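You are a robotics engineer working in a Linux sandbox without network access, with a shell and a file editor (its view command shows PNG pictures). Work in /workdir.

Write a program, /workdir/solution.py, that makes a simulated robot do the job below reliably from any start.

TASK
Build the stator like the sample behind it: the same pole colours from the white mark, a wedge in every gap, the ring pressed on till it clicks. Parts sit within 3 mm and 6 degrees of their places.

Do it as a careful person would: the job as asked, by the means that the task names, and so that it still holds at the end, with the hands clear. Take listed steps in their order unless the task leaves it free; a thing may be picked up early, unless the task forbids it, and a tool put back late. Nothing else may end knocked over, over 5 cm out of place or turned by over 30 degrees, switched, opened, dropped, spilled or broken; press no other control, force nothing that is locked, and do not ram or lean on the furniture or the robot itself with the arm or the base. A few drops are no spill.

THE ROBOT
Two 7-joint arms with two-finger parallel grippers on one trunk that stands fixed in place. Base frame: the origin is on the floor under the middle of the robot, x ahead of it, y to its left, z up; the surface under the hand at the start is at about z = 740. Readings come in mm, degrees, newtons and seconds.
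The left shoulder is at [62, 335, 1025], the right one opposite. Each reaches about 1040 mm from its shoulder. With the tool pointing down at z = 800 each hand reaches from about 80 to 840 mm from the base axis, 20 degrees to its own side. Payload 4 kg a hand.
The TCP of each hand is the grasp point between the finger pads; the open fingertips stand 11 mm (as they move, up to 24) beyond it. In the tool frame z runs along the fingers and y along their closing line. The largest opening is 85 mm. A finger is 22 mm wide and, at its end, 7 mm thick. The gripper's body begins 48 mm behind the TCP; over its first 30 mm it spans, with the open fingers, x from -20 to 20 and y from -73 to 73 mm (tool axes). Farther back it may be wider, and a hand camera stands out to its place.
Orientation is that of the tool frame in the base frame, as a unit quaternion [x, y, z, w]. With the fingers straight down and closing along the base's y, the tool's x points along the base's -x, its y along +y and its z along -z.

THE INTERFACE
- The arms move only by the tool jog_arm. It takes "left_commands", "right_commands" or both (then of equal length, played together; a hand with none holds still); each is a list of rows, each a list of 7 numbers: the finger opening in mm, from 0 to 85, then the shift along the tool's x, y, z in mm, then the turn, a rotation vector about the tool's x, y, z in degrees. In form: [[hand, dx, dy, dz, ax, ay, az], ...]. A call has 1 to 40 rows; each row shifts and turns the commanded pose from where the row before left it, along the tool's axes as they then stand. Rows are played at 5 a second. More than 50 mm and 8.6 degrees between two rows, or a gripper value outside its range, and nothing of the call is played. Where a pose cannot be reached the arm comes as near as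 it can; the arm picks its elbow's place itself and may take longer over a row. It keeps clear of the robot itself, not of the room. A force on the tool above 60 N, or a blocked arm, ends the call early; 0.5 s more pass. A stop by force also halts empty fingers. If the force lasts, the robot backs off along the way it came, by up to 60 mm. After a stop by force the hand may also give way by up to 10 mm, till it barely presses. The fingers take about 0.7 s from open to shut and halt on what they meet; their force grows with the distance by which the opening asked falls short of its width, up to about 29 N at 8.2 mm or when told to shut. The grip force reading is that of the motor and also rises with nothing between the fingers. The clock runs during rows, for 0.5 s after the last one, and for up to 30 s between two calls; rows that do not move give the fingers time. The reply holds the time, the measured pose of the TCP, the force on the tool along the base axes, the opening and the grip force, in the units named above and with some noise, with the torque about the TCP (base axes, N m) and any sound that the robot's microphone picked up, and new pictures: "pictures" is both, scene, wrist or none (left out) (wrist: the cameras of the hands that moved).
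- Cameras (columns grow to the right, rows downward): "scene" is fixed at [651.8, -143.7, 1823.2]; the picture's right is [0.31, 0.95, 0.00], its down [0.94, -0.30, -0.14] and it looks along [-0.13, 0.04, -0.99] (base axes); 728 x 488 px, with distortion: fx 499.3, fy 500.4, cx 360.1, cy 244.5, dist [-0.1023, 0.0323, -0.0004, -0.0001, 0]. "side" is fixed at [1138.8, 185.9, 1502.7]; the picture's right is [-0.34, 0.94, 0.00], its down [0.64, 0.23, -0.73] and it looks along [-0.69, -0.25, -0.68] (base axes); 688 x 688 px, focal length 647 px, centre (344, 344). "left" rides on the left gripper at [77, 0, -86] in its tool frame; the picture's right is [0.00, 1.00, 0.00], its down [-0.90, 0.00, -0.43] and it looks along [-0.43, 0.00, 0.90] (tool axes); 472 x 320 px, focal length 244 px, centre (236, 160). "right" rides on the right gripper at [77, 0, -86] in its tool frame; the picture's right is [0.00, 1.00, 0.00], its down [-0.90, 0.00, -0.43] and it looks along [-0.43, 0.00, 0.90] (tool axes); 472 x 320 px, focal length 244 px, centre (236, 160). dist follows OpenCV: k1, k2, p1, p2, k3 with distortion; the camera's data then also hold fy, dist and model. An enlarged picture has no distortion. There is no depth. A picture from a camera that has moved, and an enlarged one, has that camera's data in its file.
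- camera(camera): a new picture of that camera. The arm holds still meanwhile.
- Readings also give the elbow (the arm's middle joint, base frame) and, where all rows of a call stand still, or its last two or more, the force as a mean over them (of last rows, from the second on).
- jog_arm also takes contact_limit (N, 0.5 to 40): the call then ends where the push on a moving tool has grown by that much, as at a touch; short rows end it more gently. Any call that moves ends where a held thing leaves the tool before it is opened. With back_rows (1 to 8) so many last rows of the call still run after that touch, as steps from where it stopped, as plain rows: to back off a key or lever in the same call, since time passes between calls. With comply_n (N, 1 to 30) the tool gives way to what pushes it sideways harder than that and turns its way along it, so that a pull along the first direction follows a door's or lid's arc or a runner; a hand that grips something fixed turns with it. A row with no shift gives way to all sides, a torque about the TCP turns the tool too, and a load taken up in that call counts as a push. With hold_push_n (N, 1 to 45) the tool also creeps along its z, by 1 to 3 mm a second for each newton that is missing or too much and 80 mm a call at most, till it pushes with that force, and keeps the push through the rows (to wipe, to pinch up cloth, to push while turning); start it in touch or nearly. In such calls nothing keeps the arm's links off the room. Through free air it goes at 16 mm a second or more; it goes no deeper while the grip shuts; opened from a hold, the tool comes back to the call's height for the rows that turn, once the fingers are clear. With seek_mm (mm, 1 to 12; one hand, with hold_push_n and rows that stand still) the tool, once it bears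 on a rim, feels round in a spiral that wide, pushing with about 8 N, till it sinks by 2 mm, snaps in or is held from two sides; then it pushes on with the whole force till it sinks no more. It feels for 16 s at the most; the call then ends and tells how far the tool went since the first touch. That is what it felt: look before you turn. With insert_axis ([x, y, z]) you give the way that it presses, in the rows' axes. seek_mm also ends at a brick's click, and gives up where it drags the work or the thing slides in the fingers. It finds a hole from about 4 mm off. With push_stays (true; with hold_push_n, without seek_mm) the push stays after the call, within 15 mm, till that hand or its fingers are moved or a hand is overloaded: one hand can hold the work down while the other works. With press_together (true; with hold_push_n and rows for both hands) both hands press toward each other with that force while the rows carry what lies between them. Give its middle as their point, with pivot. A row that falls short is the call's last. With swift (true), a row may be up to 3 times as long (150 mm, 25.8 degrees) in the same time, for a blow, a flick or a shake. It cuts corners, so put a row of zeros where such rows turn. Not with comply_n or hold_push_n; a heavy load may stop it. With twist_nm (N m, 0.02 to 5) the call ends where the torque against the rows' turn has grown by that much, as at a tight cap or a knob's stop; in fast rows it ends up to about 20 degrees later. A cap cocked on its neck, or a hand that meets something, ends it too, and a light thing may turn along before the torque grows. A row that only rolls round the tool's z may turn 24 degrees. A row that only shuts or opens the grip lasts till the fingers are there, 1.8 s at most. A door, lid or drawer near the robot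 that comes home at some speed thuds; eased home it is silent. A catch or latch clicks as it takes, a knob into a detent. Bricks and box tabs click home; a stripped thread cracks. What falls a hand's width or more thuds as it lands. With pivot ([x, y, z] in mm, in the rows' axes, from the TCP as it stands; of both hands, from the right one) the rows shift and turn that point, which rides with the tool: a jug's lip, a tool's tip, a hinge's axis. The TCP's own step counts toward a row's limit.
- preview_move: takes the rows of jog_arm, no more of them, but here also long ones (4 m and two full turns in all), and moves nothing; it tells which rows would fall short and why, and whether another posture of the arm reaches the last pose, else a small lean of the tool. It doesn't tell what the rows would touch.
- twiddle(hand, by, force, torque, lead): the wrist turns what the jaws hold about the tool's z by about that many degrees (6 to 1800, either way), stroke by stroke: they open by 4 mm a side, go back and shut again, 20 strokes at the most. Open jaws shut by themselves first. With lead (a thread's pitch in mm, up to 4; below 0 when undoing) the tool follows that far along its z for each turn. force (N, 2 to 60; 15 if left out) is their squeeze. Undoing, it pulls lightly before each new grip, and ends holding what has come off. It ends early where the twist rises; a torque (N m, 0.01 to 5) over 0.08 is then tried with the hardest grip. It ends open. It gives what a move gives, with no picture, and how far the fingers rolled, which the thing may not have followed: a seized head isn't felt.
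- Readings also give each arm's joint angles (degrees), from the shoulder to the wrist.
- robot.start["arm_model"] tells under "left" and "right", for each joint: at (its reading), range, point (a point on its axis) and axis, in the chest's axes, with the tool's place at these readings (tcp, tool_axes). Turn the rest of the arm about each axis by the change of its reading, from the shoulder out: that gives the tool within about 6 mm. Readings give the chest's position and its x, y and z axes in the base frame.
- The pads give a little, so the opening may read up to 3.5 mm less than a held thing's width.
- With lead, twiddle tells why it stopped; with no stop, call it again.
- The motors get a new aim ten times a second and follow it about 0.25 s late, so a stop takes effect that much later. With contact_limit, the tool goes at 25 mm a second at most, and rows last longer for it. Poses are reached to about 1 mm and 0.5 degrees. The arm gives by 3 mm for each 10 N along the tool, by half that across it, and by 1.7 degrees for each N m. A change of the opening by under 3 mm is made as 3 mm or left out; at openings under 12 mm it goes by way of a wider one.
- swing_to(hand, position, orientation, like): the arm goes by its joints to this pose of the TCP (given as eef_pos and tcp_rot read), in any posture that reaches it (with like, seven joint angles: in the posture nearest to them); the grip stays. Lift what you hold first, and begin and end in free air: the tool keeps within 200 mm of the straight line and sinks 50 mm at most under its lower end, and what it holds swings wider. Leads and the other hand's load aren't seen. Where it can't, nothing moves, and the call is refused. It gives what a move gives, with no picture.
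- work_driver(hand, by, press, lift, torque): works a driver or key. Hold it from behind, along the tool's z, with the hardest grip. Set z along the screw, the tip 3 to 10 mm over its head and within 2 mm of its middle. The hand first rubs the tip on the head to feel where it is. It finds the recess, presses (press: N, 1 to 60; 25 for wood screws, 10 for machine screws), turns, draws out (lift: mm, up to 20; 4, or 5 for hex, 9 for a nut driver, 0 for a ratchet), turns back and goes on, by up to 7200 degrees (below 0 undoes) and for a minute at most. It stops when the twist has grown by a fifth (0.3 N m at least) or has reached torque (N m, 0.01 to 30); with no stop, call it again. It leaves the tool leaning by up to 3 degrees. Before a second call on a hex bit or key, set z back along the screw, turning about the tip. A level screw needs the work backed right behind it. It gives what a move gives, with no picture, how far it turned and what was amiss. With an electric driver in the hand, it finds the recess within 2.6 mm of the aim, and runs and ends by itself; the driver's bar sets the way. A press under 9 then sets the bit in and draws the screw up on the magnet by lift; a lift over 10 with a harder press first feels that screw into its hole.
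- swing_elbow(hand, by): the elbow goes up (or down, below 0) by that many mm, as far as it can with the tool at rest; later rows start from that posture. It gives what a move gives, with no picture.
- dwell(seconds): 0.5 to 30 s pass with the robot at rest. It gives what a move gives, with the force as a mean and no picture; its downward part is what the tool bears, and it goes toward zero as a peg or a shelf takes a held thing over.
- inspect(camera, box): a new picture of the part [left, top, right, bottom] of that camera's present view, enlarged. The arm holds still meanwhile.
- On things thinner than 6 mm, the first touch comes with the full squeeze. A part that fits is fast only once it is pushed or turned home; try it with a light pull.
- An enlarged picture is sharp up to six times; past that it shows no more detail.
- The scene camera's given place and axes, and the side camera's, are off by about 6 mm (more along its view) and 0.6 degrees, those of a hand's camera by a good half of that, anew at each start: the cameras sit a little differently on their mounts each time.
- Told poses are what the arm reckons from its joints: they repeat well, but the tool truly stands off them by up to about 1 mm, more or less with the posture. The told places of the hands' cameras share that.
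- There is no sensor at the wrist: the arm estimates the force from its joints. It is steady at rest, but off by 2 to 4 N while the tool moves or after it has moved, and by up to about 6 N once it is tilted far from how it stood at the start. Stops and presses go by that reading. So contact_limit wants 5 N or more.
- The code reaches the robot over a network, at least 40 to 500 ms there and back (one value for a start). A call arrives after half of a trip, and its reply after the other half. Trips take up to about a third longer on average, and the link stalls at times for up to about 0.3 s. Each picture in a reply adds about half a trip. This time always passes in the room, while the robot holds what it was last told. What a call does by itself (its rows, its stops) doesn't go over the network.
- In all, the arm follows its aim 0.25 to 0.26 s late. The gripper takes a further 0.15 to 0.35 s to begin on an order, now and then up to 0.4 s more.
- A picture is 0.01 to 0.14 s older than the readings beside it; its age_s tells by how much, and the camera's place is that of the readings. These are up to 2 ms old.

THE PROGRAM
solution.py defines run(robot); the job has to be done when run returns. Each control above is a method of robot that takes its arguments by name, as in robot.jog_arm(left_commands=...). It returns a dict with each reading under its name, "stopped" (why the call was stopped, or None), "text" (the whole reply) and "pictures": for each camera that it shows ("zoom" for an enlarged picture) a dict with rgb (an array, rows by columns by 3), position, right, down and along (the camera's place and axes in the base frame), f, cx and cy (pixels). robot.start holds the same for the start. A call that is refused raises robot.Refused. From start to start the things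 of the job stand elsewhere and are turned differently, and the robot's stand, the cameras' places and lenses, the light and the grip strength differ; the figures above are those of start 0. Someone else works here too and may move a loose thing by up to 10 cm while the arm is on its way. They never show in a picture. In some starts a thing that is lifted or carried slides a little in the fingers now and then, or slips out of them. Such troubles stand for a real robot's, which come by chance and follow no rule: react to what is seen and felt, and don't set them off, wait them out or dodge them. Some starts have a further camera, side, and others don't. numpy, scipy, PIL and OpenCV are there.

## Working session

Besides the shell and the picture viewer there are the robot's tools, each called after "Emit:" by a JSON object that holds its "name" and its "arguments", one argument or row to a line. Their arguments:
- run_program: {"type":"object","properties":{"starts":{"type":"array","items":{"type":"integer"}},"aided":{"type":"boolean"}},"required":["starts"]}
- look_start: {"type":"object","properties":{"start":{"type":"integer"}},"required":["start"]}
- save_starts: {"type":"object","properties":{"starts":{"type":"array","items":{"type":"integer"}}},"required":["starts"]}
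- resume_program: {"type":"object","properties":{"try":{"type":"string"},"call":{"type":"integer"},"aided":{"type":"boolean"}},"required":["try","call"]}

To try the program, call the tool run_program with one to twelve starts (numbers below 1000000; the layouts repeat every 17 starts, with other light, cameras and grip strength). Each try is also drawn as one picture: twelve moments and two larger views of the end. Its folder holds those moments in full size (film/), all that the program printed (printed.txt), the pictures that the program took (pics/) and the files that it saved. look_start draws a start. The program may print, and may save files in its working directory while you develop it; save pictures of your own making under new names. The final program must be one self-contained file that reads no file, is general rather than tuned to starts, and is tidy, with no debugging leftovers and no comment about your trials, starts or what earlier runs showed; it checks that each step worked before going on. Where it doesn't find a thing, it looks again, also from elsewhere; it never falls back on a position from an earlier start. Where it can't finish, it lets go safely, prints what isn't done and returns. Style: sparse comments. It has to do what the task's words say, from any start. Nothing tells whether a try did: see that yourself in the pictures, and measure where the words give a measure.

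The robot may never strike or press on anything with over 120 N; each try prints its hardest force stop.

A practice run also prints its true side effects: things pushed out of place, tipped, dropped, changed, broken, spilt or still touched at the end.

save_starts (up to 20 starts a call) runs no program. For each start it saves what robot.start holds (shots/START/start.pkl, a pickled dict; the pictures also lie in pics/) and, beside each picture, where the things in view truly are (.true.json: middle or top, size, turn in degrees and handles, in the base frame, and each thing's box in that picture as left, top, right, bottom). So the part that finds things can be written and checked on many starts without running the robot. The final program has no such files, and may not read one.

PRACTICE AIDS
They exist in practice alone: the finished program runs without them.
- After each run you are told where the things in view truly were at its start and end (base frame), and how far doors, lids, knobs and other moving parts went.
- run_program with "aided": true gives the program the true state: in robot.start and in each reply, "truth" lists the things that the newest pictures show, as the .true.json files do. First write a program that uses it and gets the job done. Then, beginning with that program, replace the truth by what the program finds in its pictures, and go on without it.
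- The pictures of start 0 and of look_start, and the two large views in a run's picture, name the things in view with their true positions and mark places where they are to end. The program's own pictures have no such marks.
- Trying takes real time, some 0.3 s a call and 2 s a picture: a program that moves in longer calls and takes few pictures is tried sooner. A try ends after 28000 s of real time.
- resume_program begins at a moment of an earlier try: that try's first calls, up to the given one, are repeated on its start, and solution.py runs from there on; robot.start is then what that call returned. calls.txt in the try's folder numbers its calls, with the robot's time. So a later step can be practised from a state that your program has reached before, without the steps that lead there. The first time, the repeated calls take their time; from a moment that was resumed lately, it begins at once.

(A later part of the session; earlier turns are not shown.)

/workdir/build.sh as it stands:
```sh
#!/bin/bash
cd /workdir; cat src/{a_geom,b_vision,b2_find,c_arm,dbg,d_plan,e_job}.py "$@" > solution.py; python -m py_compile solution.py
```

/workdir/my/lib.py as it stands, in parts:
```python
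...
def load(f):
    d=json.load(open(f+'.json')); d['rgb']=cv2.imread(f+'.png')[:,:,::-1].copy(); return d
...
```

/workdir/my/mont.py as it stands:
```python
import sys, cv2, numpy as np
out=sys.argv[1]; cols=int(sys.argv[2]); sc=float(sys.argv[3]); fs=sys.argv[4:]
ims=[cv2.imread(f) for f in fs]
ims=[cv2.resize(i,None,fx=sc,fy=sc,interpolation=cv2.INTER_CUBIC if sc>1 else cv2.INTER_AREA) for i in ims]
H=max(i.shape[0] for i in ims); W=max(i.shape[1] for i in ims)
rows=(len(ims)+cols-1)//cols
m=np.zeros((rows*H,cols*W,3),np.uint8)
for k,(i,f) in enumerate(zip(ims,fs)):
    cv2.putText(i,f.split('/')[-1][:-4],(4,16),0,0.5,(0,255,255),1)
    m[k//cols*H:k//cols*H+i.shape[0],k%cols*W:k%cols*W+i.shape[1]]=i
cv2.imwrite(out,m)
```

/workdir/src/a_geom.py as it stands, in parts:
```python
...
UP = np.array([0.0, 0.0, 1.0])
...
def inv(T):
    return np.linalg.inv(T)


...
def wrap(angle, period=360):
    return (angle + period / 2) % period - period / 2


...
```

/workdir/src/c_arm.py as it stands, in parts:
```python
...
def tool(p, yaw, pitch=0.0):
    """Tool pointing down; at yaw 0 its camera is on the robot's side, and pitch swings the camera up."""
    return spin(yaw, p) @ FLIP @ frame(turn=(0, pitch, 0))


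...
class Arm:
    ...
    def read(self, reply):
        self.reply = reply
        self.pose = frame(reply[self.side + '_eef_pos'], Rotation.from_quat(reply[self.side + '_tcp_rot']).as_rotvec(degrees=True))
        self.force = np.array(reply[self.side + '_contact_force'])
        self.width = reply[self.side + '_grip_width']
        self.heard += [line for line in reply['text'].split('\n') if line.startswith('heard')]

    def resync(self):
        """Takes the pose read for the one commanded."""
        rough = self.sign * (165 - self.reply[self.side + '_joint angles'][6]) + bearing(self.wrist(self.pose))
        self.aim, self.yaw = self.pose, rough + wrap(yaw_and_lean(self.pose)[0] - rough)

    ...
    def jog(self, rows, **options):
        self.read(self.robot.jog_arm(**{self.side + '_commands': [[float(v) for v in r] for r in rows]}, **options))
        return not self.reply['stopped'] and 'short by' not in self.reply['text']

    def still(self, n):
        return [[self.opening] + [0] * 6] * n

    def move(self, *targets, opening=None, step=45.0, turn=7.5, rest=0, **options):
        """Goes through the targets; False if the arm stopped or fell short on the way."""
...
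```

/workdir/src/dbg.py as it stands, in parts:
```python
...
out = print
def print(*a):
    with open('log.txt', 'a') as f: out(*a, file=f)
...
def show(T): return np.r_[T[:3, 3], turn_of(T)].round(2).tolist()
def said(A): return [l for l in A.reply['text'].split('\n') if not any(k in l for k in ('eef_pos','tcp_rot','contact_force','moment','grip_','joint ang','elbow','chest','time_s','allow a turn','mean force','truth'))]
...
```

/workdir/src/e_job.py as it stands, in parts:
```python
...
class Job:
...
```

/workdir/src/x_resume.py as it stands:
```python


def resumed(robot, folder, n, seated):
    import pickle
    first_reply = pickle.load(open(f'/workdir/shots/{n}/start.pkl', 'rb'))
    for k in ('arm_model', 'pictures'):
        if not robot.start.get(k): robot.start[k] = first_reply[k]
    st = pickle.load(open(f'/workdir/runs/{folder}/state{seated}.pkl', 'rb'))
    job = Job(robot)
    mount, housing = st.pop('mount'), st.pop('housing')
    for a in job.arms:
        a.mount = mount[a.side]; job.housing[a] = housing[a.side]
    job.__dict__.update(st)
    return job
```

```bash
cd /workdir && python - <<'E'
import pickle, numpy as np
np.set_printoptions(precision=0, suppress=True, linewidth=200)
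for n in range(34):
    s=pickle.load(open(f'shots/{n}/start.pkl','rb'))
    print(n, np.array(s['left_joint angles']), np.array(s['left_elbow']), np.array(s['left_eef_pos']), '|', np.array(s['right_joint angles']), np.array(s['right_elbow']), np.array(s['right_eef_pos']))
E
grep -v -e '->' -e '   view' runs/018_start5/log.txt | cut -c1-200 | tail -22; tail -22 runs/018_start5/calls.txt | cut -c1-100 | tr '\n' ';'
```

```text
0 [ 17.  21. -22.  71.   8.  89. 142.] [ 206.  292. 1418.] [ 450.   95. 1104.] | [-41.  34. -84.  81.  34.  95. 140.] [ 225. -487. 1379.] [ 464. -284. 1099.]
1 [ 22.  23. -18.  69.   7.  89. 142.] [ 212.  274. 1413.] [ 454.   73. 1099.] | [  20.   26.   60.   80.  -22.   86. -142.] [ 242. -273. 1400.] [ 492. -463. 1068.]
2 [  1.  30. -34.  74.  17.  80. 146.] [ 270.  332. 1390.] [ 522.  151. 1029.] | [-38.  34. -75.  92.  33.  80. 140.] [ 234. -480. 1378.] [ 468. -276. 1017.]
3 [  8.  22. -31.  83.  11.  78. 140.] [ 214.  313. 1416.] [ 446.  111. 1040.] | [-19.  18. -55.  86.  14.  84. 143.] [ 174. -377. 1427.] [ 421. -185. 1088.]
4 [  1.  17. -32.  88.   9.  78. 146.] [ 180.  335. 1428.] [ 432.  158. 1054.] | [-48.  37. -87.  94.  37.  85. 138.] [ 217. -523. 1364.] [ 447. -309. 1034.]
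5 [ -1.  23. -43.  84.  16.  79. 138.] [ 218.  340. 1415.] [ 443.  126. 1049.] | [123. -41.  77.  94.  40.  95. 135.] [ 214. -552. 1348.] [ 433. -328. 1072.]
6 [  7.  18. -30.  77.   9.  87. 144.] [ 189.  320. 1425.] [ 440.  132. 1098.] | [-42.  27. -90.  88.  27.  91. 133.] [ 187. -462. 1404.] [ 400. -229. 1105.]
7 [ -4.  32. -42.  75.  21.  81. 143.] [ 276.  352. 1385.] [ 520.  159. 1028.] | [-29.  31. -68.  81.  28.  87. 143.] [ 238. -440. 1390.] [ 485. -245. 1065.]
8 [  6.  33. -32.  71.  17.  80. 143.] [ 288.  311. 1378.] [ 531.  118. 1017.] | [-35.  33. -72.  90.  32.  80. 140.] [ 239. -468. 1380.] [ 474. -266. 1020.]
9 [  1.  22. -40.  82.  14.  81. 139.] [ 214.  333. 1416.] [ 443.  123. 1059.] | [-35.  20. -74.  85.  19.  89. 141.] [ 165. -416. 1423.] [ 406. -215. 1112.]
10 [ -8.  30. -43.  81.  21.  77. 144.] [ 266.  368. 1390.] [ 511.  184. 1010.] | [-19.  32. -57.  83.  26.  80. 142.] [ 263. -407. 1385.] [ 501. -209. 1022.]
11 [ -6.  18. -44.  81.  12.  86. 143.] [ 183.  351. 1427.] [ 431.  159. 1097.] | [-46.  28. -80.  84.  28.  90. 148.] [ 188. -478. 1398.] [ 450. -304. 1091.]
12 [ -2.  29. -35.  77.  16.  79. 147.] [ 260.  342. 1395.] [ 516.  169. 1029.] | [-31.  31. -64.  90.  28.  77. 143.] [ 236. -445. 1389.] [ 479. -258. 1011.]
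13 [ -1.  24. -28.  78.  11.  81. 154.] [ 229.  340. 1410.] [ 506.  199. 1053.] | [-10.  15. -43.  87.  10.  82. 147.] [ 164. -356. 1432.] [ 422. -182. 1081.]
14 [  3.  19. -35.  82.  11.  82. 142.] [ 197.  330. 1423.] [ 440.  135. 1072.] | [  32.   27.   58.   86.  -23.   80. -154.] [ 231. -232. 1397.] [ 510. -365. 1028.]
15 [  4.  18. -33.  77.  10.  87. 144.] [ 189.  328. 1425.] [ 439.  137. 1101.] | [-34.  38. -79.  88.  38.  85. 134.] [ 264. -482. 1360.] [ 481. -254. 1027.]
16 [139. -46.  82.  88.  46.  97. 127.] [ 291.  518. 1323.] [ 473.  267. 1057.] | [-15.  28. -50.  79.  22.  82. 146.] [ 248. -387. 1397.] [ 503. -206. 1048.]
17 [ 13.  20. -25.  74.   8.  88. 143.] [ 200.  303. 1421.] [ 447.  109. 1100.] | [  30.   25.   54.   87.  -20.   79. -154.] [ 222. -246. 1404.] [ 502. -375. 1032.]
18 [  4.  35. -38.  71.  20.  81. 140.] [ 296.  320. 1373.] [ 531.  117. 1017.] | [-40.  27. -75.  79.  26.  93. 149.] [ 194. -458. 1403.] [ 460. -291. 1111.]
19 [  3.  18. -34.  77.  10.  88. 144.] [ 186.  331. 1426.] [ 437.  142. 1109.] | [-17.  31. -54.  83.  25.  78. 142.] [ 261. -400. 1388.] [ 502. -207. 1017.]
20 [-11.  19. -50.  81.  14.  87. 142.] [ 187.  363. 1425.] [ 430.  164. 1101.] | [-26.  31. -66.  81.  28.  86. 142.] [ 249. -432. 1387.] [ 491. -232. 1057.]
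21 [  6.  18. -30.  78.   9.  86. 144.] [ 189.  323. 1425.] [ 440.  134. 1093.] | [-46.  37. -86.  92.  37.  86. 138.] [ 223. -515. 1366.] [ 453. -301. 1037.]
22 [  7.  20. -30.  84.  10.  78. 143.] [ 200.  320. 1422.] [ 441.  128. 1050.] | [-44.  30. -81.  84.  30.  91. 145.] [ 202. -482. 1391.] [ 455. -297. 1089.]
23 [ 10.  35. -31.  68.  18.  82. 141.] [ 296.  297. 1372.] [ 535.   97. 1019.] | [-39.  39. -69.  82.  36.  83. 150.] [ 257. -503. 1354.] [ 525. -342. 1012.]
24 [-15.  18. -52.  86.  14.  82. 143.] [ 180.  371. 1426.] [ 424.  177. 1076.] | [-29.  32. -68.  83.  30.  84. 141.] [ 249. -444. 1383.] [ 487. -240. 1046.]
25 [  5.  19. -30.  85.  10.  79. 144.] [ 191.  325. 1425.] [ 438.  139. 1054.] | [-41.  31. -79.  83.  30.  90. 144.] [ 211. -477. 1389.] [ 462. -286. 1084.]
26 [-10.  21. -49.  88.  16.  79. 140.] [ 200.  363. 1420.] [ 432.  158. 1053.] | [  33.   28.   60.   82.  -25.   83. -153.] [ 238. -226. 1392.] [ 519. -362. 1042.]
27 [ -6.  20. -44.  87.  14.  79. 141.] [ 197.  351. 1422.] [ 434.  153. 1054.] | [-21.  27. -49.  89.  21.  74. 149.] [ 231. -402. 1402.] [ 487. -241. 1007.]
28 [ -5.  29. -39.  77.  18.  80. 146.] [ 259.  355. 1395.] [ 513.  178. 1033.] | [-35.  33. -75.  85.  32.  86. 140.] [ 238. -469. 1380.] [ 476. -263. 1052.]
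29 [ -4.  15. -37.  83.   9.  84. 147.] [ 168.  344. 1431.] [ 428.  170. 1093.] | [-37.  32. -74.  88.  31.  83. 141.] [ 230. -471. 1383.] [ 470. -272. 1040.]
30 [-14.  14. -45.  86.  10.  84. 149.] [ 153.  361. 1434.] [ 418.  194. 1092.] | [-30.  21. -72.  84.  20.  90. 139.] [ 182. -412. 1419.] [ 415. -199. 1110.]
31 [  5.  33. -35.  70.  19.  82. 142.] [ 288.  318. 1378.] [ 530.  121. 1028.] | [-44.  28. -79.  82.  28.  91. 147.] [ 194. -473. 1397.] [ 455. -297. 1098.]
32 [  2.  18. -34.  80.  10.  84. 144.] [ 187.  332. 1426.] [ 438.  142. 1088.] | [-30.  37. -74.  87.  36.  83. 135.] [ 272. -464. 1363.] [ 489. -238. 1018.]
33 [ -4.  20. -42.  84.  13.  81. 142.] [ 197.  345. 1423.] [ 435.  147. 1065.] | [-16.  16. -50.  88.  12.  82. 146.] [ 166. -369. 1430.] [ 420. -188. 1079.]
    held [(0.66, 1.2, 1.3), (0.7, 1.1, 0.8), (0.5, 8.6, 10.7), (0.65, 2.1, 1.0), (0.7, 1.1, 0.8), (0.7, 1.1, 0.8), (0.67, 3.9, 2.3), (0.43, 11.4, 14.9), (0.66, 4.2, 2.4)]
  measure [1.0, 0.42, -0.36, 0.27, 0.57, 0.5] 0.7 H [0.08, 0.07, -0.01, 0.0, 0.0, 0.0] 0.8 22.9 [ 0.5 -0.8 -1. ] ERR [0.0, 1.1, 1.6] 1 tilt 1
  down True 32.6 [-0.0, 0.41, 32.05, 0.46, 0.17, 0.15] [ 1.6 -1.3 -0.9] 22.9 
  seated [0.15, -0.08, -0.02, 0.18, 0.33, 0.01] 0.97 1 ERR [-0.6, 0.6, 0.8] 0 tilt 0 ['stops so far: 1']
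wedge to -90 by right from [368. -27.] t 544.2
  locate wedge False 0.0 0.0 False
TROUBLE the wedge is not where it was seen [(34.8, []), (85.1, [])]
survey [-2. -2.] [840.  40.] [('w', 368, -27), ('w', 530, -364), ('w', 586, -397), ('w', 368, 470), ('w', 370, 223), ('w', 368, 348), ('w', 360, -200), ('w', 368, 420), ('r', 733, -294)]
wedge to -90 by right from [ 530. -364.] t 553.7
  locate wedge [526.89, -365.8, 741.15, 0.01, 0.0, 67.24] 0.83 0.18 ERR [-0.1, 1.2, 1.1] -2 tilt 0
  plan refused 0.0 87 79
  plan refused 0.0 -93 -101
  plan refused 0.0 27 19
  plan refused 0.3 -99 -105
  plan 0.3 w 23.2 tilt 8 twist 31 22
  hover [527.25, -366.34, 740.98, 0.0, 0.0, 69.53] 0.69 0.65 ERR [0.3, 0.7, 1.0] 1 tilt 0
TROUBLE the wedge is no longer where it was seen [(34.8, []), (37.7, [])]
survey [-2. -2.] [843.  40.] [('w', 368, -30), ('w', 530, -364), ('w', 586, -397), ('w', 370, 220), ('w', 368, 470), ('w', 366, 420), ('w', 368, 348), ('w', 360, -200), ('r', 733, -294)]
wedge to -90 by right from [ 360. -200.] t 569.0
  locate wedge False 0.0 0.0 False
TROUBLE the wedge is not where it was seen [(34.8, []), (85.1, [])]
survey [-2. -2.] [843.  40.] [('w', 368, -30), ('w', 530, -364), ('w', 586, -397), ('w', 373, 216), ('w', 368, 470), ('w', 368, 348), ('w', 360, -200), ('w', 366, 420), ('r', 733, -294)]
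267 545.2 s preview_move;268 549.3 s jog_arm;269 549.4 s inspect;270 553.7 s jog_arm;271 553.8 s camera;272 556.6 s preview_move;273 560.4 s jog_arm;274 560.5 s inspect;275 561.4 s preview_move;276 561.5 s preview_move;277 561.5 s preview_move;278 561.6 s preview_move;279 561.7 s preview_move;280 565.9 s jog_arm;281 566.0 s inspect;282 569.0 s jog_arm;283 569.1 s camera;284 573.1 s preview_move;285 578.9 s jog_arm;286 578.9 s inspect;287 583.5 s jog_arm;288 583.5 s camera;
```

```bash
cd /workdir && cat > src/exp4.py <<'E'


def run(robot):
    job = Job(robot)
    for arm in job.arms:
        J = lambda: np.round(arm.reply[arm.side + '_joint angles']).tolist()
        out(arm.side, 'start', J())
        arm.move(arm.home, rest=2)
        out('home', J(), arm.reply[arm.side + '_elbow'])
    for arm in job.arms:
        J = lambda: np.round(arm.reply[arm.side + '_joint angles']).tolist()
        s = arm.sign
        def tests():
            for T in (tool((500, 0, 850), 150 * s), tool((593, -43 * s, 900), 100 * s), tool((450, 100 * s, 820), 60 * s)):
                rows = [[float(v) for v in row] for row, _, _ in arm.rows([T], 300, 45)]
                out('  preview', robot.preview_move(**{arm.side + '_commands': rows})['text'][:330].replace('\n', ' | '))
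        q = J()
        if q[1] < 0:
            tests()
            like = [wrap(q[0] + 180), -q[1], wrap(q[2] + 180)] + q[3:]
            try:
                arm.read(robot.swing_to(hand=arm.side, position=arm.pose[:3, 3].tolist(), orientation=Rotation.from_matrix(arm.pose[:3, :3]).as_quat().tolist(), like=[float(v) for v in like]))
                arm.resync()
                out('swung', J(), said(arm), arm.reply['time_s'])
            except robot.Refused as e:
                out('refused', e)
            tests()
        for T in (tool((500, 0, 950), 150 * s), arm.home, tool((450, 500 * s, 950), 60 * s), arm.home, tool((750, 100 * s, 950), 240 * s), arm.home):
            arm.move(T, rest=1)
            out('  at', T[:3, 3], J())
E
./build.sh src/exp4.py
```

```text
(no output)
```

Emit:
{"name": "run_program", "arguments": {
  "starts": [16,5,14],
  "aided": true
}}

```text
start 16: the program ran to its end; ended at 70 s after 21 calls; force stops 0; side effects: none; picture: runs/019_start16/film.png
truly, at the start (base frame, mm): red pole middle [692.0, 290.0, 773.0], turned -58.0 degrees; coil wedge middle [443.0, -65.0, 766.0], turned -122.0 degrees; yellow pole middle [493.0, 181.0, 773.0], turned 31.0 degrees; coil wedge middle [417.0, -127.0, 766.0], turned -39.0 degrees; blue pole middle [574.0, 315.0, 773.0], turned -140.0 degrees; coil wedge middle [414.0, -207.0, 766.0], turned 84.0 degrees; red pole middle [718.0, 368.0, 773.0], turned 100.0 degrees; coil wedge middle [582.0, -95.0, 766.0], turned -16.0 degrees; yellow pole middle [611.0, 162.0, 773.0], turned -105.0 degrees; coil wedge middle [547.0, -252.0, 766.0], turned 36.0 degrees; blue pole middle [489.0, 305.0, 773.0], turned -168.0 degrees; coil wedge middle [484.0, -205.0,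 766.0], turned -128.0 degrees; locking ring middle [681.0, -238.0, 756.0], turned -166.0 degrees
truly, at the end (base frame, mm): red pole middle [692.0, 290.0, 773.0], turned -58.0 degrees; coil wedge middle [443.0, -65.0, 766.0], turned -122.0 degrees; yellow pole middle [493.0, 181.0, 773.0], turned 31.0 degrees; coil wedge middle [417.0, -127.0, 766.0], turned -39.0 degrees; blue pole middle [574.0, 315.0, 773.0], turned -140.0 degrees; coil wedge middle [414.0, -207.0, 766.0], turned 84.0 degrees; red pole middle [718.0, 368.0, 773.0], turned 100.0 degrees; coil wedge middle [582.0, -95.0, 766.0], turned -16.0 degrees; yellow pole middle [611.0, 162.0, 773.0], turned -105.0 degrees; coil wedge middle [547.0, -252.0, 766.0], turned 36.0 degrees; blue pole middle [489.0, 305.0, 773.0], turned -168.0 degrees; coil wedge middle [484.0, -205.0, 766.0], turned -128.0 degrees; locking ring middle [681.0, -238.0, 756.0], turned -166.0 degrees
left start [139.0, -46.0, 82.0, 88.0, 46.0, 97.0, 127.0]
home [60.0, -28.0, 89.0, 110.0, 30.0, 73.0, 49.0] [-26.2, 504.9, 1398.0]
right start [-15.0, 28.0, -50.0, 79.0, 22.0, 82.0, 146.0]
home [-61.0, 7.0, -8.0, 108.0, 1.0, 65.0, 83.0] [80.0, -377.1, 1442.7]
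  preview left hand would fall short: row 3 (row 3: joint 1 at its end (1 is at the shoulder); short by 40.0 mm and 0.0 degrees; another posture of the arm reaches the last pose)
  preview left hand would fall short: row 3 (row 3: joint 1 at its end (1 is at the shoulder); short by 108.0 mm and 8.0 degrees; another posture of the arm reaches the last pose)
  preview every row is in reach
swung [-112.0, 28.0, -84.0, 106.0, 30.0, 73.0, 50.0] [] 20.0
  preview every row is in reach
  preview every row is in reach
  preview every row is in reach
  at [500.   0. 950.] [13.0, 46.0, -51.0, 70.0, 35.0, 79.0, -31.0]
  at [ 260.  600. 1000.] [-113.0, 28.0, -84.0, 106.0, 29.0, 73.0, 51.0]
  at [450. 500. 950.] [-69.0, 50.0, -85.0, 98.0, 50.0, 81.0, 96.0]
  at [ 260.  600. 1000.] [-114.0, 28.0, -84.0, 107.0, 29.0, 72.0, 50.0]
  at [750. 100. 950.] [17.0, 71.0, -30.0, 1.0, 30.0, 108.0, -73.0]
  at [ 260.  600. 1000.] [-111.0, 21.0, -74.0, 107.0, 21.0, 68.0, 60.0]
  at [500.   0. 950.] [20.0, 41.0, -33.0, 71.0, 22.0, 74.0, -23.0]
  at [ 260. -600. 1000.] [-65.0, 7.0, -12.0, 108.0, 2.0, 65.0, 82.0]
  at [ 450. -500.  950.] [-46.0, 25.0, -32.0, 98.0, 15.0, 62.0, 129.0]
  at [ 260. -600. 1000.] [-62.0, 7.0, -10.0, 108.0, 1.0, 65.0, 82.0]
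  at [ 750. -100.  950.] [17.0, 70.0, 15.0, 2.0, -15.0, 107.0, -73.0]
  at [ 260. -600. 1000.] [-74.0, 8.0, -23.0, 107.0, 4.0, 65.0, 80.0]

start 5: the program ran to its end; ended at 67 s after 21 calls; force stops 0; side effects: none; picture: runs/019_start5/film.png
truly, at the start (base frame, mm): red pole middle [667.0, 176.0, 773.0], turned -162.0 degrees; coil wedge middle [583.0, -395.0, 766.0], turned -51.0 degrees; yellow pole middle [518.0, 79.0, 773.0], turned -9.0 degrees; coil wedge middle [480.0, -303.0, 766.0], turned -74.0 degrees; blue pole middle [530.0, 240.0, 773.0], turned -165.0 degrees; coil wedge middle [441.0, -415.0, 766.0], turned -160.0 degrees; red pole middle [605.0, 155.0, 773.0], turned 86.0 degrees; coil wedge middle [455.0, -237.0, 766.0], turned 17.0 degrees; yellow pole middle [671.0, 50.0, 773.0], turned -108.0 degrees; coil wedge middle [527.0, -367.0, 766.0], turned 69.0 degrees; blue pole middle [596.0, 41.0, 773.0], turned 169.0 degrees; coil wedge middle [637.0, -496.0, 766.0], turned 23.0 degrees; locking ring middle [731.0, -294.0, 756.0], turned -50.0 degrees
truly, at the end (base frame, mm): red pole middle [667.0, 176.0, 773.0], turned -162.0 degrees; coil wedge middle [583.0, -395.0, 766.0], turned -51.0 degrees; yellow pole middle [518.0, 79.0, 773.0], turned -9.0 degrees; coil wedge middle [480.0, -303.0, 766.0], turned -74.0 degrees; blue pole middle [530.0, 240.0, 773.0], turned -165.0 degrees; coil wedge middle [441.0, -415.0, 766.0], turned -160.0 degrees; red pole middle [605.0, 155.0, 773.0], turned 86.0 degrees; coil wedge middle [455.0, -237.0, 766.0], turned 17.0 degrees; yellow pole middle [671.0, 50.0, 773.0], turned -108.0 degrees; coil wedge middle [527.0, -367.0, 766.0], turned 69.0 degrees; blue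 pole middle [596.0, 41.0, 773.0], turned 169.0 degrees; coil wedge middle [637.0, -496.0, 766.0], turned 23.0 degrees; locking ring middle [731.0, -294.0, 756.0], turned -50.0 degrees
left start [-1.0, 23.0, -43.0, 84.0, 16.0, 79.0, 138.0]
home [-50.0, 7.0, 4.0, 108.0, -0.0, 65.0, 84.0] [88.0, 372.2, 1442.9]
right start [123.0, -41.0, 77.0, 94.0, 40.0, 95.0, 135.0]
home [60.0, -23.0, 95.0, 110.0, 24.0, 70.0, 57.0] [-8.0, -471.0, 1416.0]
  at [500.   0. 950.] [24.0, 39.0, -25.0, 71.0, 16.0, 73.0, -18.0]
  at [ 260.  600. 1000.] [-49.0, 7.0, 5.0, 108.0, -1.0, 65.0, 85.0]
  at [450. 500. 950.] [-38.0, 23.0, -21.0, 98.0, 9.0, 61.0, 134.0]
  at [ 260.  600. 1000.] [-52.0, 7.0, 2.0, 108.0, -0.0, 65.0, 84.0]
  at [750. 100. 950.] [18.0, 70.0, 18.0, 2.0, -18.0, 108.0, -72.0]
  at [ 260.  600. 1000.] [-68.0, 8.0, -16.0, 108.0, 2.0, 65.0, 81.0]
  preview right hand would fall short: row 3 (row 3: joint 1 at its end (1 is at the shoulder); short by 40.0 mm and 0.0 degrees; another posture of the arm reaches the last pose)
  preview right hand would fall short: row 3 (row 3: joint 1 at its end (1 is at the shoulder); short by 108.0 mm and 8.0 degrees; another posture of the arm reaches the last pose)
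  preview every row is in reach
swung [-112.0, 24.0, -79.0, 107.0, 25.0, 70.0, 56.0] [] 42.9
  preview every row is in reach
  preview every row is in reach
  preview every row is in reach
  at [500.   0. 950.] [13.0, 46.0, -50.0, 71.0, 34.0, 78.0, -30.0]
  at [ 260. -600. 1000.] [-112.0, 24.0, -78.0, 106.0, 24.0, 70.0, 56.0]
  at [ 450. -500.  950.] [-68.0, 46.0, -80.0, 97.0, 47.0, 78.0, 99.0]
  at [ 260. -600. 1000.] [-112.0, 24.0, -78.0, 106.0, 24.0, 70.0, 56.0]
  at [ 750. -100.  950.] [16.0, 70.0, -29.0, 5.0, 28.0, 105.0, -74.0]
  at [ 260. -600. 1000.] [-112.0, 20.0, -74.0, 107.0, 21.0, 69.0, 60.0]

start 14: the program ran to its end; ended at 61 s after 14 calls; force stops 0; side effects: none; picture: runs/019_start14/film.png
truly, at the start (base frame, mm): red pole middle [712.0, 163.0, 773.0], turned -51.0 degrees; coil wedge middle [515.0, -314.0, 766.0], turned -58.0 degrees; yellow pole middle [499.0, -15.0, 773.0], turned 24.0 degrees; coil wedge middle [508.0, -393.0, 766.0], turned -20.0 degrees; blue pole middle [500.0, 153.0, 773.0], turned -162.0 degrees; coil wedge middle [597.0, -500.0, 766.0], turned 167.0 degrees; red pole middle [666.0, 228.0, 773.0], turned 102.0 degrees; coil wedge middle [649.0, -322.0, 766.0], turned -106.0 degrees; yellow pole middle [602.0, 75.0, 773.0], turned -55.0 degrees; coil wedge middle [565.0, -351.0, 766.0], turned 116.0 degrees; blue pole middle [530.0, 63.0, 773.0], turned -174.0 degrees; coil wedge middle [673.0, -407.0, 766.0], turned 76.0 degrees; locking ring middle [849.0, -299.0, 756.0], turned -44.0 degrees
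truly, at the end (base frame, mm): red pole middle [712.0, 163.0, 773.0], turned -51.0 degrees; coil wedge middle [515.0, -314.0, 766.0], turned -58.0 degrees; yellow pole middle [499.0, -15.0, 773.0], turned 24.0 degrees; coil wedge middle [508.0, -393.0, 766.0], turned -20.0 degrees; blue pole middle [500.0, 153.0, 773.0], turned -162.0 degrees; coil wedge middle [597.0, -500.0, 766.0], turned 167.0 degrees; red pole middle [666.0, 228.0, 773.0], turned 102.0 degrees; coil wedge middle [649.0, -322.0, 766.0], turned -106.0 degrees; yellow pole middle [602.0, 75.0, 773.0], turned -55.0 degrees; coil wedge middle [565.0, -351.0, 766.0], turned 116.0 degrees; blue pole middle [530.0, 63.0, 773.0], turned -174.0 degrees; coil wedge middle [673.0, -407.0, 766.0], turned 76.0 degrees; locking ring middle [849.0, -299.0, 756.0], turned -44.0 degrees
left start [3.0, 19.0, -35.0, 82.0, 11.0, 82.0, 142.0]
home [-44.0, 7.0, 11.0, 108.0, -2.0, 65.0, 86.0] [93.0, 369.0, 1443.1]
right start [32.0, 27.0, 58.0, 86.0, -23.0, 80.0, -154.0]
home [-21.0, 7.0, 36.0, 109.0, -5.0, 65.0, 90.0] [111.0, -357.2, 1441.9]
  at [500.   0. 950.] [26.0, 39.0, -20.0, 72.0, 13.0, 72.0, -16.0]
  at [ 260.  600. 1000.] [-44.0, 7.0, 11.0, 108.0, -2.0, 65.0, 86.0]
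  at [450. 500. 950.] [-34.0, 22.0, -14.0, 99.0, 6.0, 60.0, 138.0]
  at [ 260.  600. 1000.] [-46.0, 7.0, 9.0, 108.0, -1.0, 65.0, 85.0]
  at [750. 100. 950.] [17.0, 70.0, 13.0, 2.0, -13.0, 108.0, -73.0]
  at [ 260.  600. 1000.] [-79.0, 9.0, -29.0, 107.0, 5.0, 66.0, 79.0]
  at [500.   0. 950.] [38.0, 37.0, 2.0, 72.0, -1.0, 71.0, -6.0]
  at [ 260. -600. 1000.] [-24.0, 7.0, 34.0, 109.0, -4.0, 65.0, 89.0]
  at [ 450. -500.  950.] [-15.0, 21.0, 11.0, 99.0, -5.0, 60.0, 148.0]
  at [ 260. -600. 1000.] [-24.0, 7.0, 33.0, 109.0, -4.0, 65.0, 89.0]
  at [ 750. -100.  950.] [18.0, 70.0, 32.0, 2.0, -32.0, 108.0, -72.0]
  at [ 260. -600. 1000.] [-46.0, 7.0, 9.0, 108.0, -1.0, 65.0, 86.0]
```

```bash
cd /workdir && grep -v -e '->' -e '   view' -e 'held \[' runs/018_start9/log.txt | cut -c1-170 | sed -n '18,48p'; sed -n '70,90p' runs/018_start9/calls.txt | tr '\n' ';'; grep -h "down False" runs/01[78]*/log.txt | cut -c1-100
cat > src/exp5.py <<'E'


def run(robot):
    job = resumed(robot, '018_start9', 9, 2)
    arm = job.arms[0]
    arm.opening = 0
    start = arm.pose
    out('at', show(arm.pose), arm.force, arm.reply['time_s'])
    down = (-UP @ arm.pose[:3, :3]).tolist()
    arm.jog(arm.still(10), hold_push_n=10, seek_mm=3, insert_axis=down)
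    out('seek', (arm.pose - start)[:3, 3].round(1), show(inv(start) @ arm.pose), arm.force, arm.width, arm.reply['time_s'], said(arm))
E
./build.sh src/x_resume.py src/exp5.py
```

```text
red to 180 by left from [600. 332.] t 44.3
  locate red [593.9, 329.8, 740.07, 0.0, -0.0, 43.82] 0.87 0.07 ERR [-1.1, -1.2, 0.1] -0 tilt 0
  plan 1.3 w 24.8 tilt 16 twist -39 -47
  hover [594.35, 329.96, 740.11, 0.0, -0.0, 43.58] 0.96 0.87 ERR [-0.6, -1.0, 0.1] -0 tilt 0
  grip 25.2 [-0.4  1.7  2.2] [0.38, 0.31, -0.79, 0.24, 0.03, 0.01] 138.5
  predicted ERR [-0.4, -0.6, -0.7] 0 tilt 1 143.2
  measure [0.17, -0.39, 0.16, -0.2, -0.33, 0.24] 0.92 H [0.6, 0.1, -0.19, -0.0, -0.0, 0.05] 0.94 25.2 [ 2.3  0.3 -2.4] ERR [-0.4, -0.9, -0.5] 0 tilt 1
  down True 2 [0.58, -0.67, 3.85, -0.26, -0.44, 0.05] [ 2.5 -1.  -0.3] 25.2 
  seated [0.1, -0.25, 0.69, 0.29, 0.12, 0.01] 0.96 1 ERR [-0.4, -0.3, 0.1] 0 tilt 0 []
yellow to 60 by left from [632. 178.] t 151.4
  locate yellow [628.57, 181.16, 740.35, -0.0, 0.0, -175.29] 0.78 0.05 ERR [-1.4, -0.8, 0.4] -179 tilt 0
  plan 0.3 w 24.8 tilt 8 twist -59 26
  hover [629.37, 180.92, 740.4, -0.01, 0.01, -175.83] 0.76 0.86 ERR [-0.6, -1.1, 0.4] -180 tilt 0
  grip 25.2 [1.1 2.3 1.1] [0.06, -0.66, -0.49, 0.04, -0.2, 0.11] 166.8
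  predicted ERR [1.1, -1.2, -0.0] 180 tilt 0 170.9
  measure [0.31, -0.34, -0.81, 0.3, -0.41, 0.03] 0.83 H [-0.06, -0.08, -0.14, -0.0, -0.0, -0.03] 0.94 25.2 [ 0.9  1.2 -1.7] ERR [0.6, -1.0, -0.8] 180 tilt 0
  down False 2 [-0.59, 0.22, 40.11, 0.41, -0.23, -0.19] [ 1.1  0.5 -0.3] 25.2 ["stopped in row 13 (left hand): the force on the tool changed by as much as was asked; the 
  predicted ERR [0.0, -1.4, -0.3] 180 tilt 1 176.7
  measure [-0.26, -0.01, -0.23, 0.1, 0.2, 0.12] 0.84 H [0.19, 0.05, -0.25, 0.01, -0.0, -0.05] 0.93 25.2 [ 2.2 -0.1 -2.2] ERR [0.0, -1.3, -0.5] 180 tilt 1
  down False 2 [0.11, 1.13, 39.95, -0.05, 0.31, -0.14] [ 1.6  0.8 -1. ] 25.2 ["stopped in row 14 (left hand): the force on the tool changed by as much as was asked; the c
  predicted ERR [0.7, -0.4, -0.9] 180 tilt 1 182.8
  measure [0.21, -0.03, -0.05, 0.07, -0.11, -0.14] 0.83 H [0.02, -0.27, -0.05, 0.0, -0.0, -0.04] 0.95 25.2 [ 0.7 -0.2 -1.3] ERR [0.5, -0.5, -0.9] 180 tilt 1
  down False 2 [0.03, 0.22, 39.82, 0.33, -0.11, 0.17] [ 0.3 -1.1 -0.8] 25.2 ["stopped in row 14 (left hand): the force on the tool changed by as much as was asked; the co
  predicted ERR [0.2, -0.6, -0.4] -180 tilt 1 189.0
  measure [0.16, -0.2, -0.11, 0.03, -0.12, 0.06] 0.81 H [0.01, -0.18, 0.11, -0.0, -0.0, -0.05] 0.93 25.2 [ 0.3  0.5 -3.7] ERR [0.0, -0.6, -0.6] -180 tilt 1
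  down False 2 [-0.09, -1.15, 39.72, -0.31, 0.07, 0.14] [ 0.6  1.2 -0.7] 25.2 ["stopped in row 14 (left hand): the force on the tool changed by as much as was asked; the 
  predicted ERR [0.2, -0.5, -1.0] 180 tilt 1 195.0
  measure [0.29, 0.03, -0.15, -0.04, -0.29, -0.06] 0.84 H [0.1, -0.35, -0.13, 0.0, -0.0, -0.05] 0.94 25.2 [ 0.6 -0.5 -3.5] ERR [0.2, -0.6, -1.2] 180 tilt 1
  down False 2 [0.17, 0.35, 39.42, -0.13, -0.13, -0.27] [-0.5  0.8 -0.5] 25.2 ["stopped in row 14 (left hand): the force on the tool changed by as much as was asked; the 
TROUBLE the yellow pole does not go in [(25.2, []), (34.7, [])]
  set down [0.88, -1.64, -1.47, -0.71, -0.1, 0.1] [ 0.2 -1.2 -1.6] 0.85
70 161.6 s jog_arm;71 161.8 s inspect;72 164.7 s jog_arm;73 166.8 s jog_arm;74 170.9 s jog_arm;75 171.1 s inspect;76 174.8 s jog_arm;77 176.7 s jog_arm;78 176.9 s inspect;79 180.9 s jog_arm;80 182.8 s jog_arm;81 183.0 s inspect;82 187.0 s jog_arm;83 189.0 s jog_arm;84 189.2 s inspect;85 193.0 s jog_arm;86 195.0 s jog_arm;87 195.2 s inspect;88 199.1 s jog_arm;89 203.0 s jog_arm;90 203.2 s inspect;  down False 33.9 [-0.89, -0.34, 62.31, -0.14, 0.31, 0.0] [-0.9 -2.   3. ] 22.8 ["stopped in row 12 
  down False 2 [-0.16, 0.77, 36.86, 0.09, -0.08, -0.12] [ 0.8  1.5 -5.1] 25.2 ["stopped in row 13 (l
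  down False 2 [-0.39, -1.42, 44.89, -0.49, -0.14, -0.3] [-2.1  2.9  0. ] 25.3 ["stopped in row 12 (
  down False 2 [0.64, -0.49, 44.17, -0.04, -0.11, 0.18] [-1.1  3.1 -0.2] 25.3 ["stopped in row 13 (l
  down False 2 [-1.16, 1.22, 44.53, 0.41, 0.16, 0.01] [-1.8  2.7 -0.8] 25.3 ["stopped in row 13 (lef
  down False 2 [-0.7, 0.25, 44.09, -0.42, -0.01, 0.09] [-3.   4.  -0.2] 25.3 ["stopped in row 13 (le
  down False 2 [1.11, 0.19, 44.38, 0.1, -0.12, 0.2] [-1.4  4.8 -0.8] 25.3 ["stopped in row 12 (left 
  down False 2 [-1.45, 0.45, 38.81, 0.09, 0.33, -0.08] [ 1.4  1.1 -3. ] 25.2 ["stopped in row 13 (le
  down False 32.0 [0.64, 0.85, 64.8, 0.45, -0.21, 0.05] [ 1.1 -0.2  4.8] 22.8 ["stopped in row 7 (ri
  down False 32.3 [-1.58, -0.86, 65.81, -0.09, -0.09, 0.3] [ 1.6 -0.9  1.6] 22.8 ["stopped in row 8 
  down False 2 [-0.87, -0.15, 38.29, 0.24, 0.07, -0.05] [ 0.5  2.2 -4.5] 25.2 ["stopped in row 13 (l
  down False 2 [-1.7, 1.14, 37.72, 0.18, 0.05, -0.01] [ 1.9 -1.1 -1.9] 25.2 ['stops so far: 1', "sto
  down False 2 [-0.64, 0.12, 37.19, -0.12, -0.39, 0.29] [ 1.6 -0.4 -1.6] 25.2 ["stopped in row 13 (l
  down False 2 [-0.59, 0.22, 40.11, 0.41, -0.23, -0.19] [ 1.1  0.5 -0.3] 25.2 ["stopped in row 13 (l
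  down False 2 [0.11, 1.13, 39.95, -0.05, 0.31, -0.14] [ 1.6  0.8 -1. ] 25.2 ["stopped in row 14 (le
  down False 2 [0.03, 0.22, 39.82, 0.33, -0.11, 0.17] [ 0.3 -1.1 -0.8] 25.2 ["stopped in row 14 (lef
  down False 2 [-0.09, -1.15, 39.72, -0.31, 0.07, 0.14] [ 0.6  1.2 -0.7] 25.2 ["stopped in row 14 (l
  down False 2 [0.17, 0.35, 39.42, -0.13, -0.13, -0.27] [-0.5  0.8 -0.5] 25.2 ["stopped in row 14 (l
```

Emit:
{"name": "resume_program", "arguments": {
  "try": "018_start9",
  "call": 76,
  "aided": true
}}

```text
start 9: the program ran to its end; ended at 181 s after 1 calls; force stops 0; side effects: pole is still touched; picture: runs/020_start9/film.png
truly, at the start (base frame, mm): red pole middle [711.0, 107.0, 773.0], turned -120.0 degrees; coil wedge middle [451.0, -185.0, 766.0], turned -152.0 degrees; yellow pole middle [630.0, 182.0, 773.0], turned 4.0 degrees; coil wedge middle [590.0, -283.0, 766.0], turned -36.0 degrees; blue pole middle [444.0, 307.0, 773.0], turned 166.0 degrees; coil wedge middle [473.0, -370.0, 766.0], turned 164.0 degrees; red pole middle [595.0, 331.0, 773.0], turned 44.0 degrees; coil wedge middle [505.0, -258.0, 766.0], turned -38.0 degrees; yellow pole middle [644.0, 119.0, 773.0], turned -92.0 degrees; coil wedge middle [604.0, -373.0, 766.0], turned 89.0 degrees; blue pole middle [447.0, 89.0, 773.0], turned -168.0 degrees; coil wedge middle [615.0, -426.0, 766.0], turned 41.0 degrees; locking ring middle [750.0, -281.0, 756.0], turned -56.0 degrees
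truly, at the end (base frame, mm): red pole middle [711.0, 107.0, 773.0], turned -120.0 degrees; coil wedge middle [451.0, -185.0, 766.0], turned -152.0 degrees; yellow pole middle [586.0, -106.0, 787.0], turned 60.0 degrees; coil wedge middle [590.0, -283.0, 766.0], turned -36.0 degrees; blue pole middle [444.0, 307.0, 773.0], turned 166.0 degrees; coil wedge middle [473.0, -370.0, 766.0], turned 164.0 degrees; red pole middle [653.0, -70.0, 787.0], turned 0.0 degrees; coil wedge middle [505.0, -258.0, 766.0], turned -38.0 degrees; yellow pole middle [644.0, 119.0, 773.0], turned -92.0 degrees; coil wedge middle [604.0, -373.0, 766.0], turned 89.0 degrees; blue pole middle [629.0, -111.0, 787.0], turned -61.0 degrees; coil wedge middle [615.0, -426.0, 766.0], turned 41.0 degrees; locking ring middle [750.0, -281.0, 756.0], turned -56.0 degrees; sample stator middle [877.0, 2.0, 815.0], turned -62.0 degrees
at [580.4, -107.7, 874.1, 171.58, -46.5, 11.94] [ 1.1  0.5 -0.3] 174.8
seek [  3.2   2.4 -39.9] [-3.95, -3.52, 39.75, 0.46, -0.01, 0.14] [ 1.7 -0.3 -0.3] 25.2 181.2 ['the left tool went since the first touch: [3.2, 2.8, -40.0]', 'stopped in row 10 (left hand): it sank and bears again, or is held from two sides; the commanded pose is now the measured one']
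```

```bash
cd /workdir && grep -B1 "down False" runs/01[78]*/log.txt | grep measure -A0 | cut -c1-190; grep -B2 "down False" runs/01[78]*/log.txt | grep -E "measure" | sed -E 's/(runs\/[^/]*).*\] ([0-9.]+) H.*ERR/\1 \2/' ; echo; grep -h "locate" runs/01[78]*/log.txt | grep -v wedge | grep -v ring | awk '{print $2,$9,$10,$15}' | sort -k3 -n | head -30 | tr '\n' ';'
```

```text
runs/017_start14 0.73 [-16.3, 2.2, 5.1] 4 tilt 1
runs/018_start10 0.89 [-0.8, 0.5, 0.3] -1 tilt 1
runs/018_start11 0.84 [-0.2, -0.9, 5.4] -180 tilt 2
runs/018_start11 0.92 [-0.2, -1.3, 4.2] -179 tilt 2
runs/018_start11 0.9 [0.3, -0.8, 4.5] -180 tilt 1
runs/018_start11 0.9 [-0.0, -0.5, 4.3] -180 tilt 0
runs/018_start11 0.91 [-0.2, -1.1, 4.3] -180 tilt 1
runs/018_start12 0.83 [1.0, -0.5, 1.2] 1 tilt 0
runs/018_start14 0.81 [0.7, -0.2, 0.4] -1 tilt 1
runs/018_start14 0.81 [0.8, -0.5, 1.1] -2 tilt 0
runs/018_start16 0.93 [-0.2, -0.7, 0.7] 0 tilt 0
runs/018_start5 0.8 [1.6, -2.4, 0.7] -2 tilt 1
runs/018_start7 0.92 [0.6, -0.8, 0.4] -1 tilt 0
runs/018_start9 0.83 [0.6, -1.0, -0.8] 180 tilt 0
runs/018_start9 0.84 [0.0, -1.3, -0.5] 180 tilt 1
runs/018_start9 0.83 [0.5, -0.5, -0.9] 180 tilt 1
runs/018_start9 0.81 [0.0, -0.6, -0.6] -180 tilt 1
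runs/018_start9 0.84 [0.2, -0.6, -1.2] 180 tilt 1

red   ;yellow   ;yellow   ;yellow 0.41 0.0 12;yellow 0.5 0.0 -178;yellow 0.75 0.0 -177;red 0.48 0.01 3;red 0.54 0.01 -178;red 0.58 0.01 -180;red 0.59 0.01 -0;red 0.78 0.01 -1;red 0.89 0.01 -1;yellow 0.51 0.01 -86;yellow 0.52 0.01 -86;yellow 0.52 0.01 -87;blue 0.49 0.02 -88;red 0.73 0.02 -1;red 0.85 0.02 -0;red 0.9 0.02 -1;yellow 0.91 0.02 0;red 0.6 0.03 178;red 0.82 0.03 -179;red 0.87 0.03 -1;red 0.89 0.03 1;red 0.91 0.03 0;yellow 0.55 0.03 -2;yellow 0.56 0.03 -2;yellow 0.58 0.03 -5;yellow 0.82 0.03 0;blue 0.5 0.04 -88;
```

```bash
cd /workdir && ./build.sh && grep -B0 -A1 -E "locate|hover" runs/018_start17/log.txt | cut -c1-130 | grep -v '^--' | tail -14;  grep -A1 -E "locate wedge|hover" runs/018_start5/log.txt | cut -c1-130 | grep -v '^--' | tail -8; grep -A1 -E "locate" runs/018_start11/log.txt | grep -A1 -E " -?1(79|80) tilt"| cut -c1-130; grep -A1 -E "locate" runs/018_start9/log.txt | grep -A1 -E " -?1(79|80) tilt"| cut -c1-130
```

```text
      -> 13 find
  hover [628.62, 212.34, 740.39, 0.01, -0.01, 143.19] 0.96 0.9 ERR [0.6, -0.7, 0.4] 0 tilt 0
      -> 14 hover
  grip 25.2 [ 0.9 -0.4  0.4] [0.27, 0.33, 0.0, -0.05, 0.04, -0.1] 181.7
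  locate yellow False 0.0 0.0 False
      -> 17 find
  locate yellow [506.25, -15.08, 739.49, 0.0, 0.0, 56.35] 0.56 0.07 ERR [-0.8, -2.1, -0.5] -4 tilt 0
      -> 18 find
  locate yellow [504.8, -15.63, 739.25, -0.0, -0.01, 55.05] 0.6 0.04 ERR [-2.2, -2.6, -0.7] -5 tilt 0
      -> 19 find
  locate yellow [508.68, -11.65, 739.7, 0.0, 0.0, 65.1] 0.53 0.12 ERR [1.7, 1.3, -0.3] 5 tilt 0
      -> 20 find
  locate yellow False 0.0 0.0 False
      -> 21 find
      -> 57 find
  locate wedge [526.89, -365.8, 741.15, 0.01, 0.0, 67.24] 0.83 0.18 ERR [-0.1, 1.2, 1.1] -2 tilt 0
      -> 58 find
  hover [527.25, -366.34, 740.98, 0.0, 0.0, 69.53] 0.69 0.65 ERR [0.3, 0.7, 1.0] 1 tilt 0
      -> 59 hover
TROUBLE the wedge is no longer where it was seen [(34.8, []), (37.7, [])]
  locate wedge False 0.0 0.0 False
      -> 60 find
  locate red [712.43, 247.83, 740.24, -0.0, -0.0, 163.07] 0.82 0.03 ERR [-1.6, 0.8, 0.2] -179 tilt 0
      -> 12 find
  locate red [712.79, 247.75, 739.83, 0.02, -0.0, 161.48] 0.84 0.06 ERR [-1.2, 0.7, -0.2] 179 tilt 0
      -> 13 find
  locate yellow [628.57, 181.16, 740.35, -0.0, 0.0, -175.29] 0.78 0.05 ERR [-1.4, -0.8, 0.4] -179 tilt 0
      -> 13 find
--
  locate ring [749.6, -280.82, 740.58, 0.01, 0.01, 123.89] 0.93 ERR [-0.4, 0.2, 0.1] 180 tilt 0
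      -> 63 ring
```

```bash
cd /workdir && python my/mont.py my/m.png 4 0.36 runs/018_start17/d017_find.jpg runs/018_start17/d018_find.jpg runs/018_start17/d019_find.jpg runs/018_start5/d059_hover.jpg runs/018_start11/d012_find.jpg runs/018_start11/d013_find.jpg runs/018_start9/d013_find.jpg runs/018_start9/d014_hover.jpg
```

```text
(no output)
```

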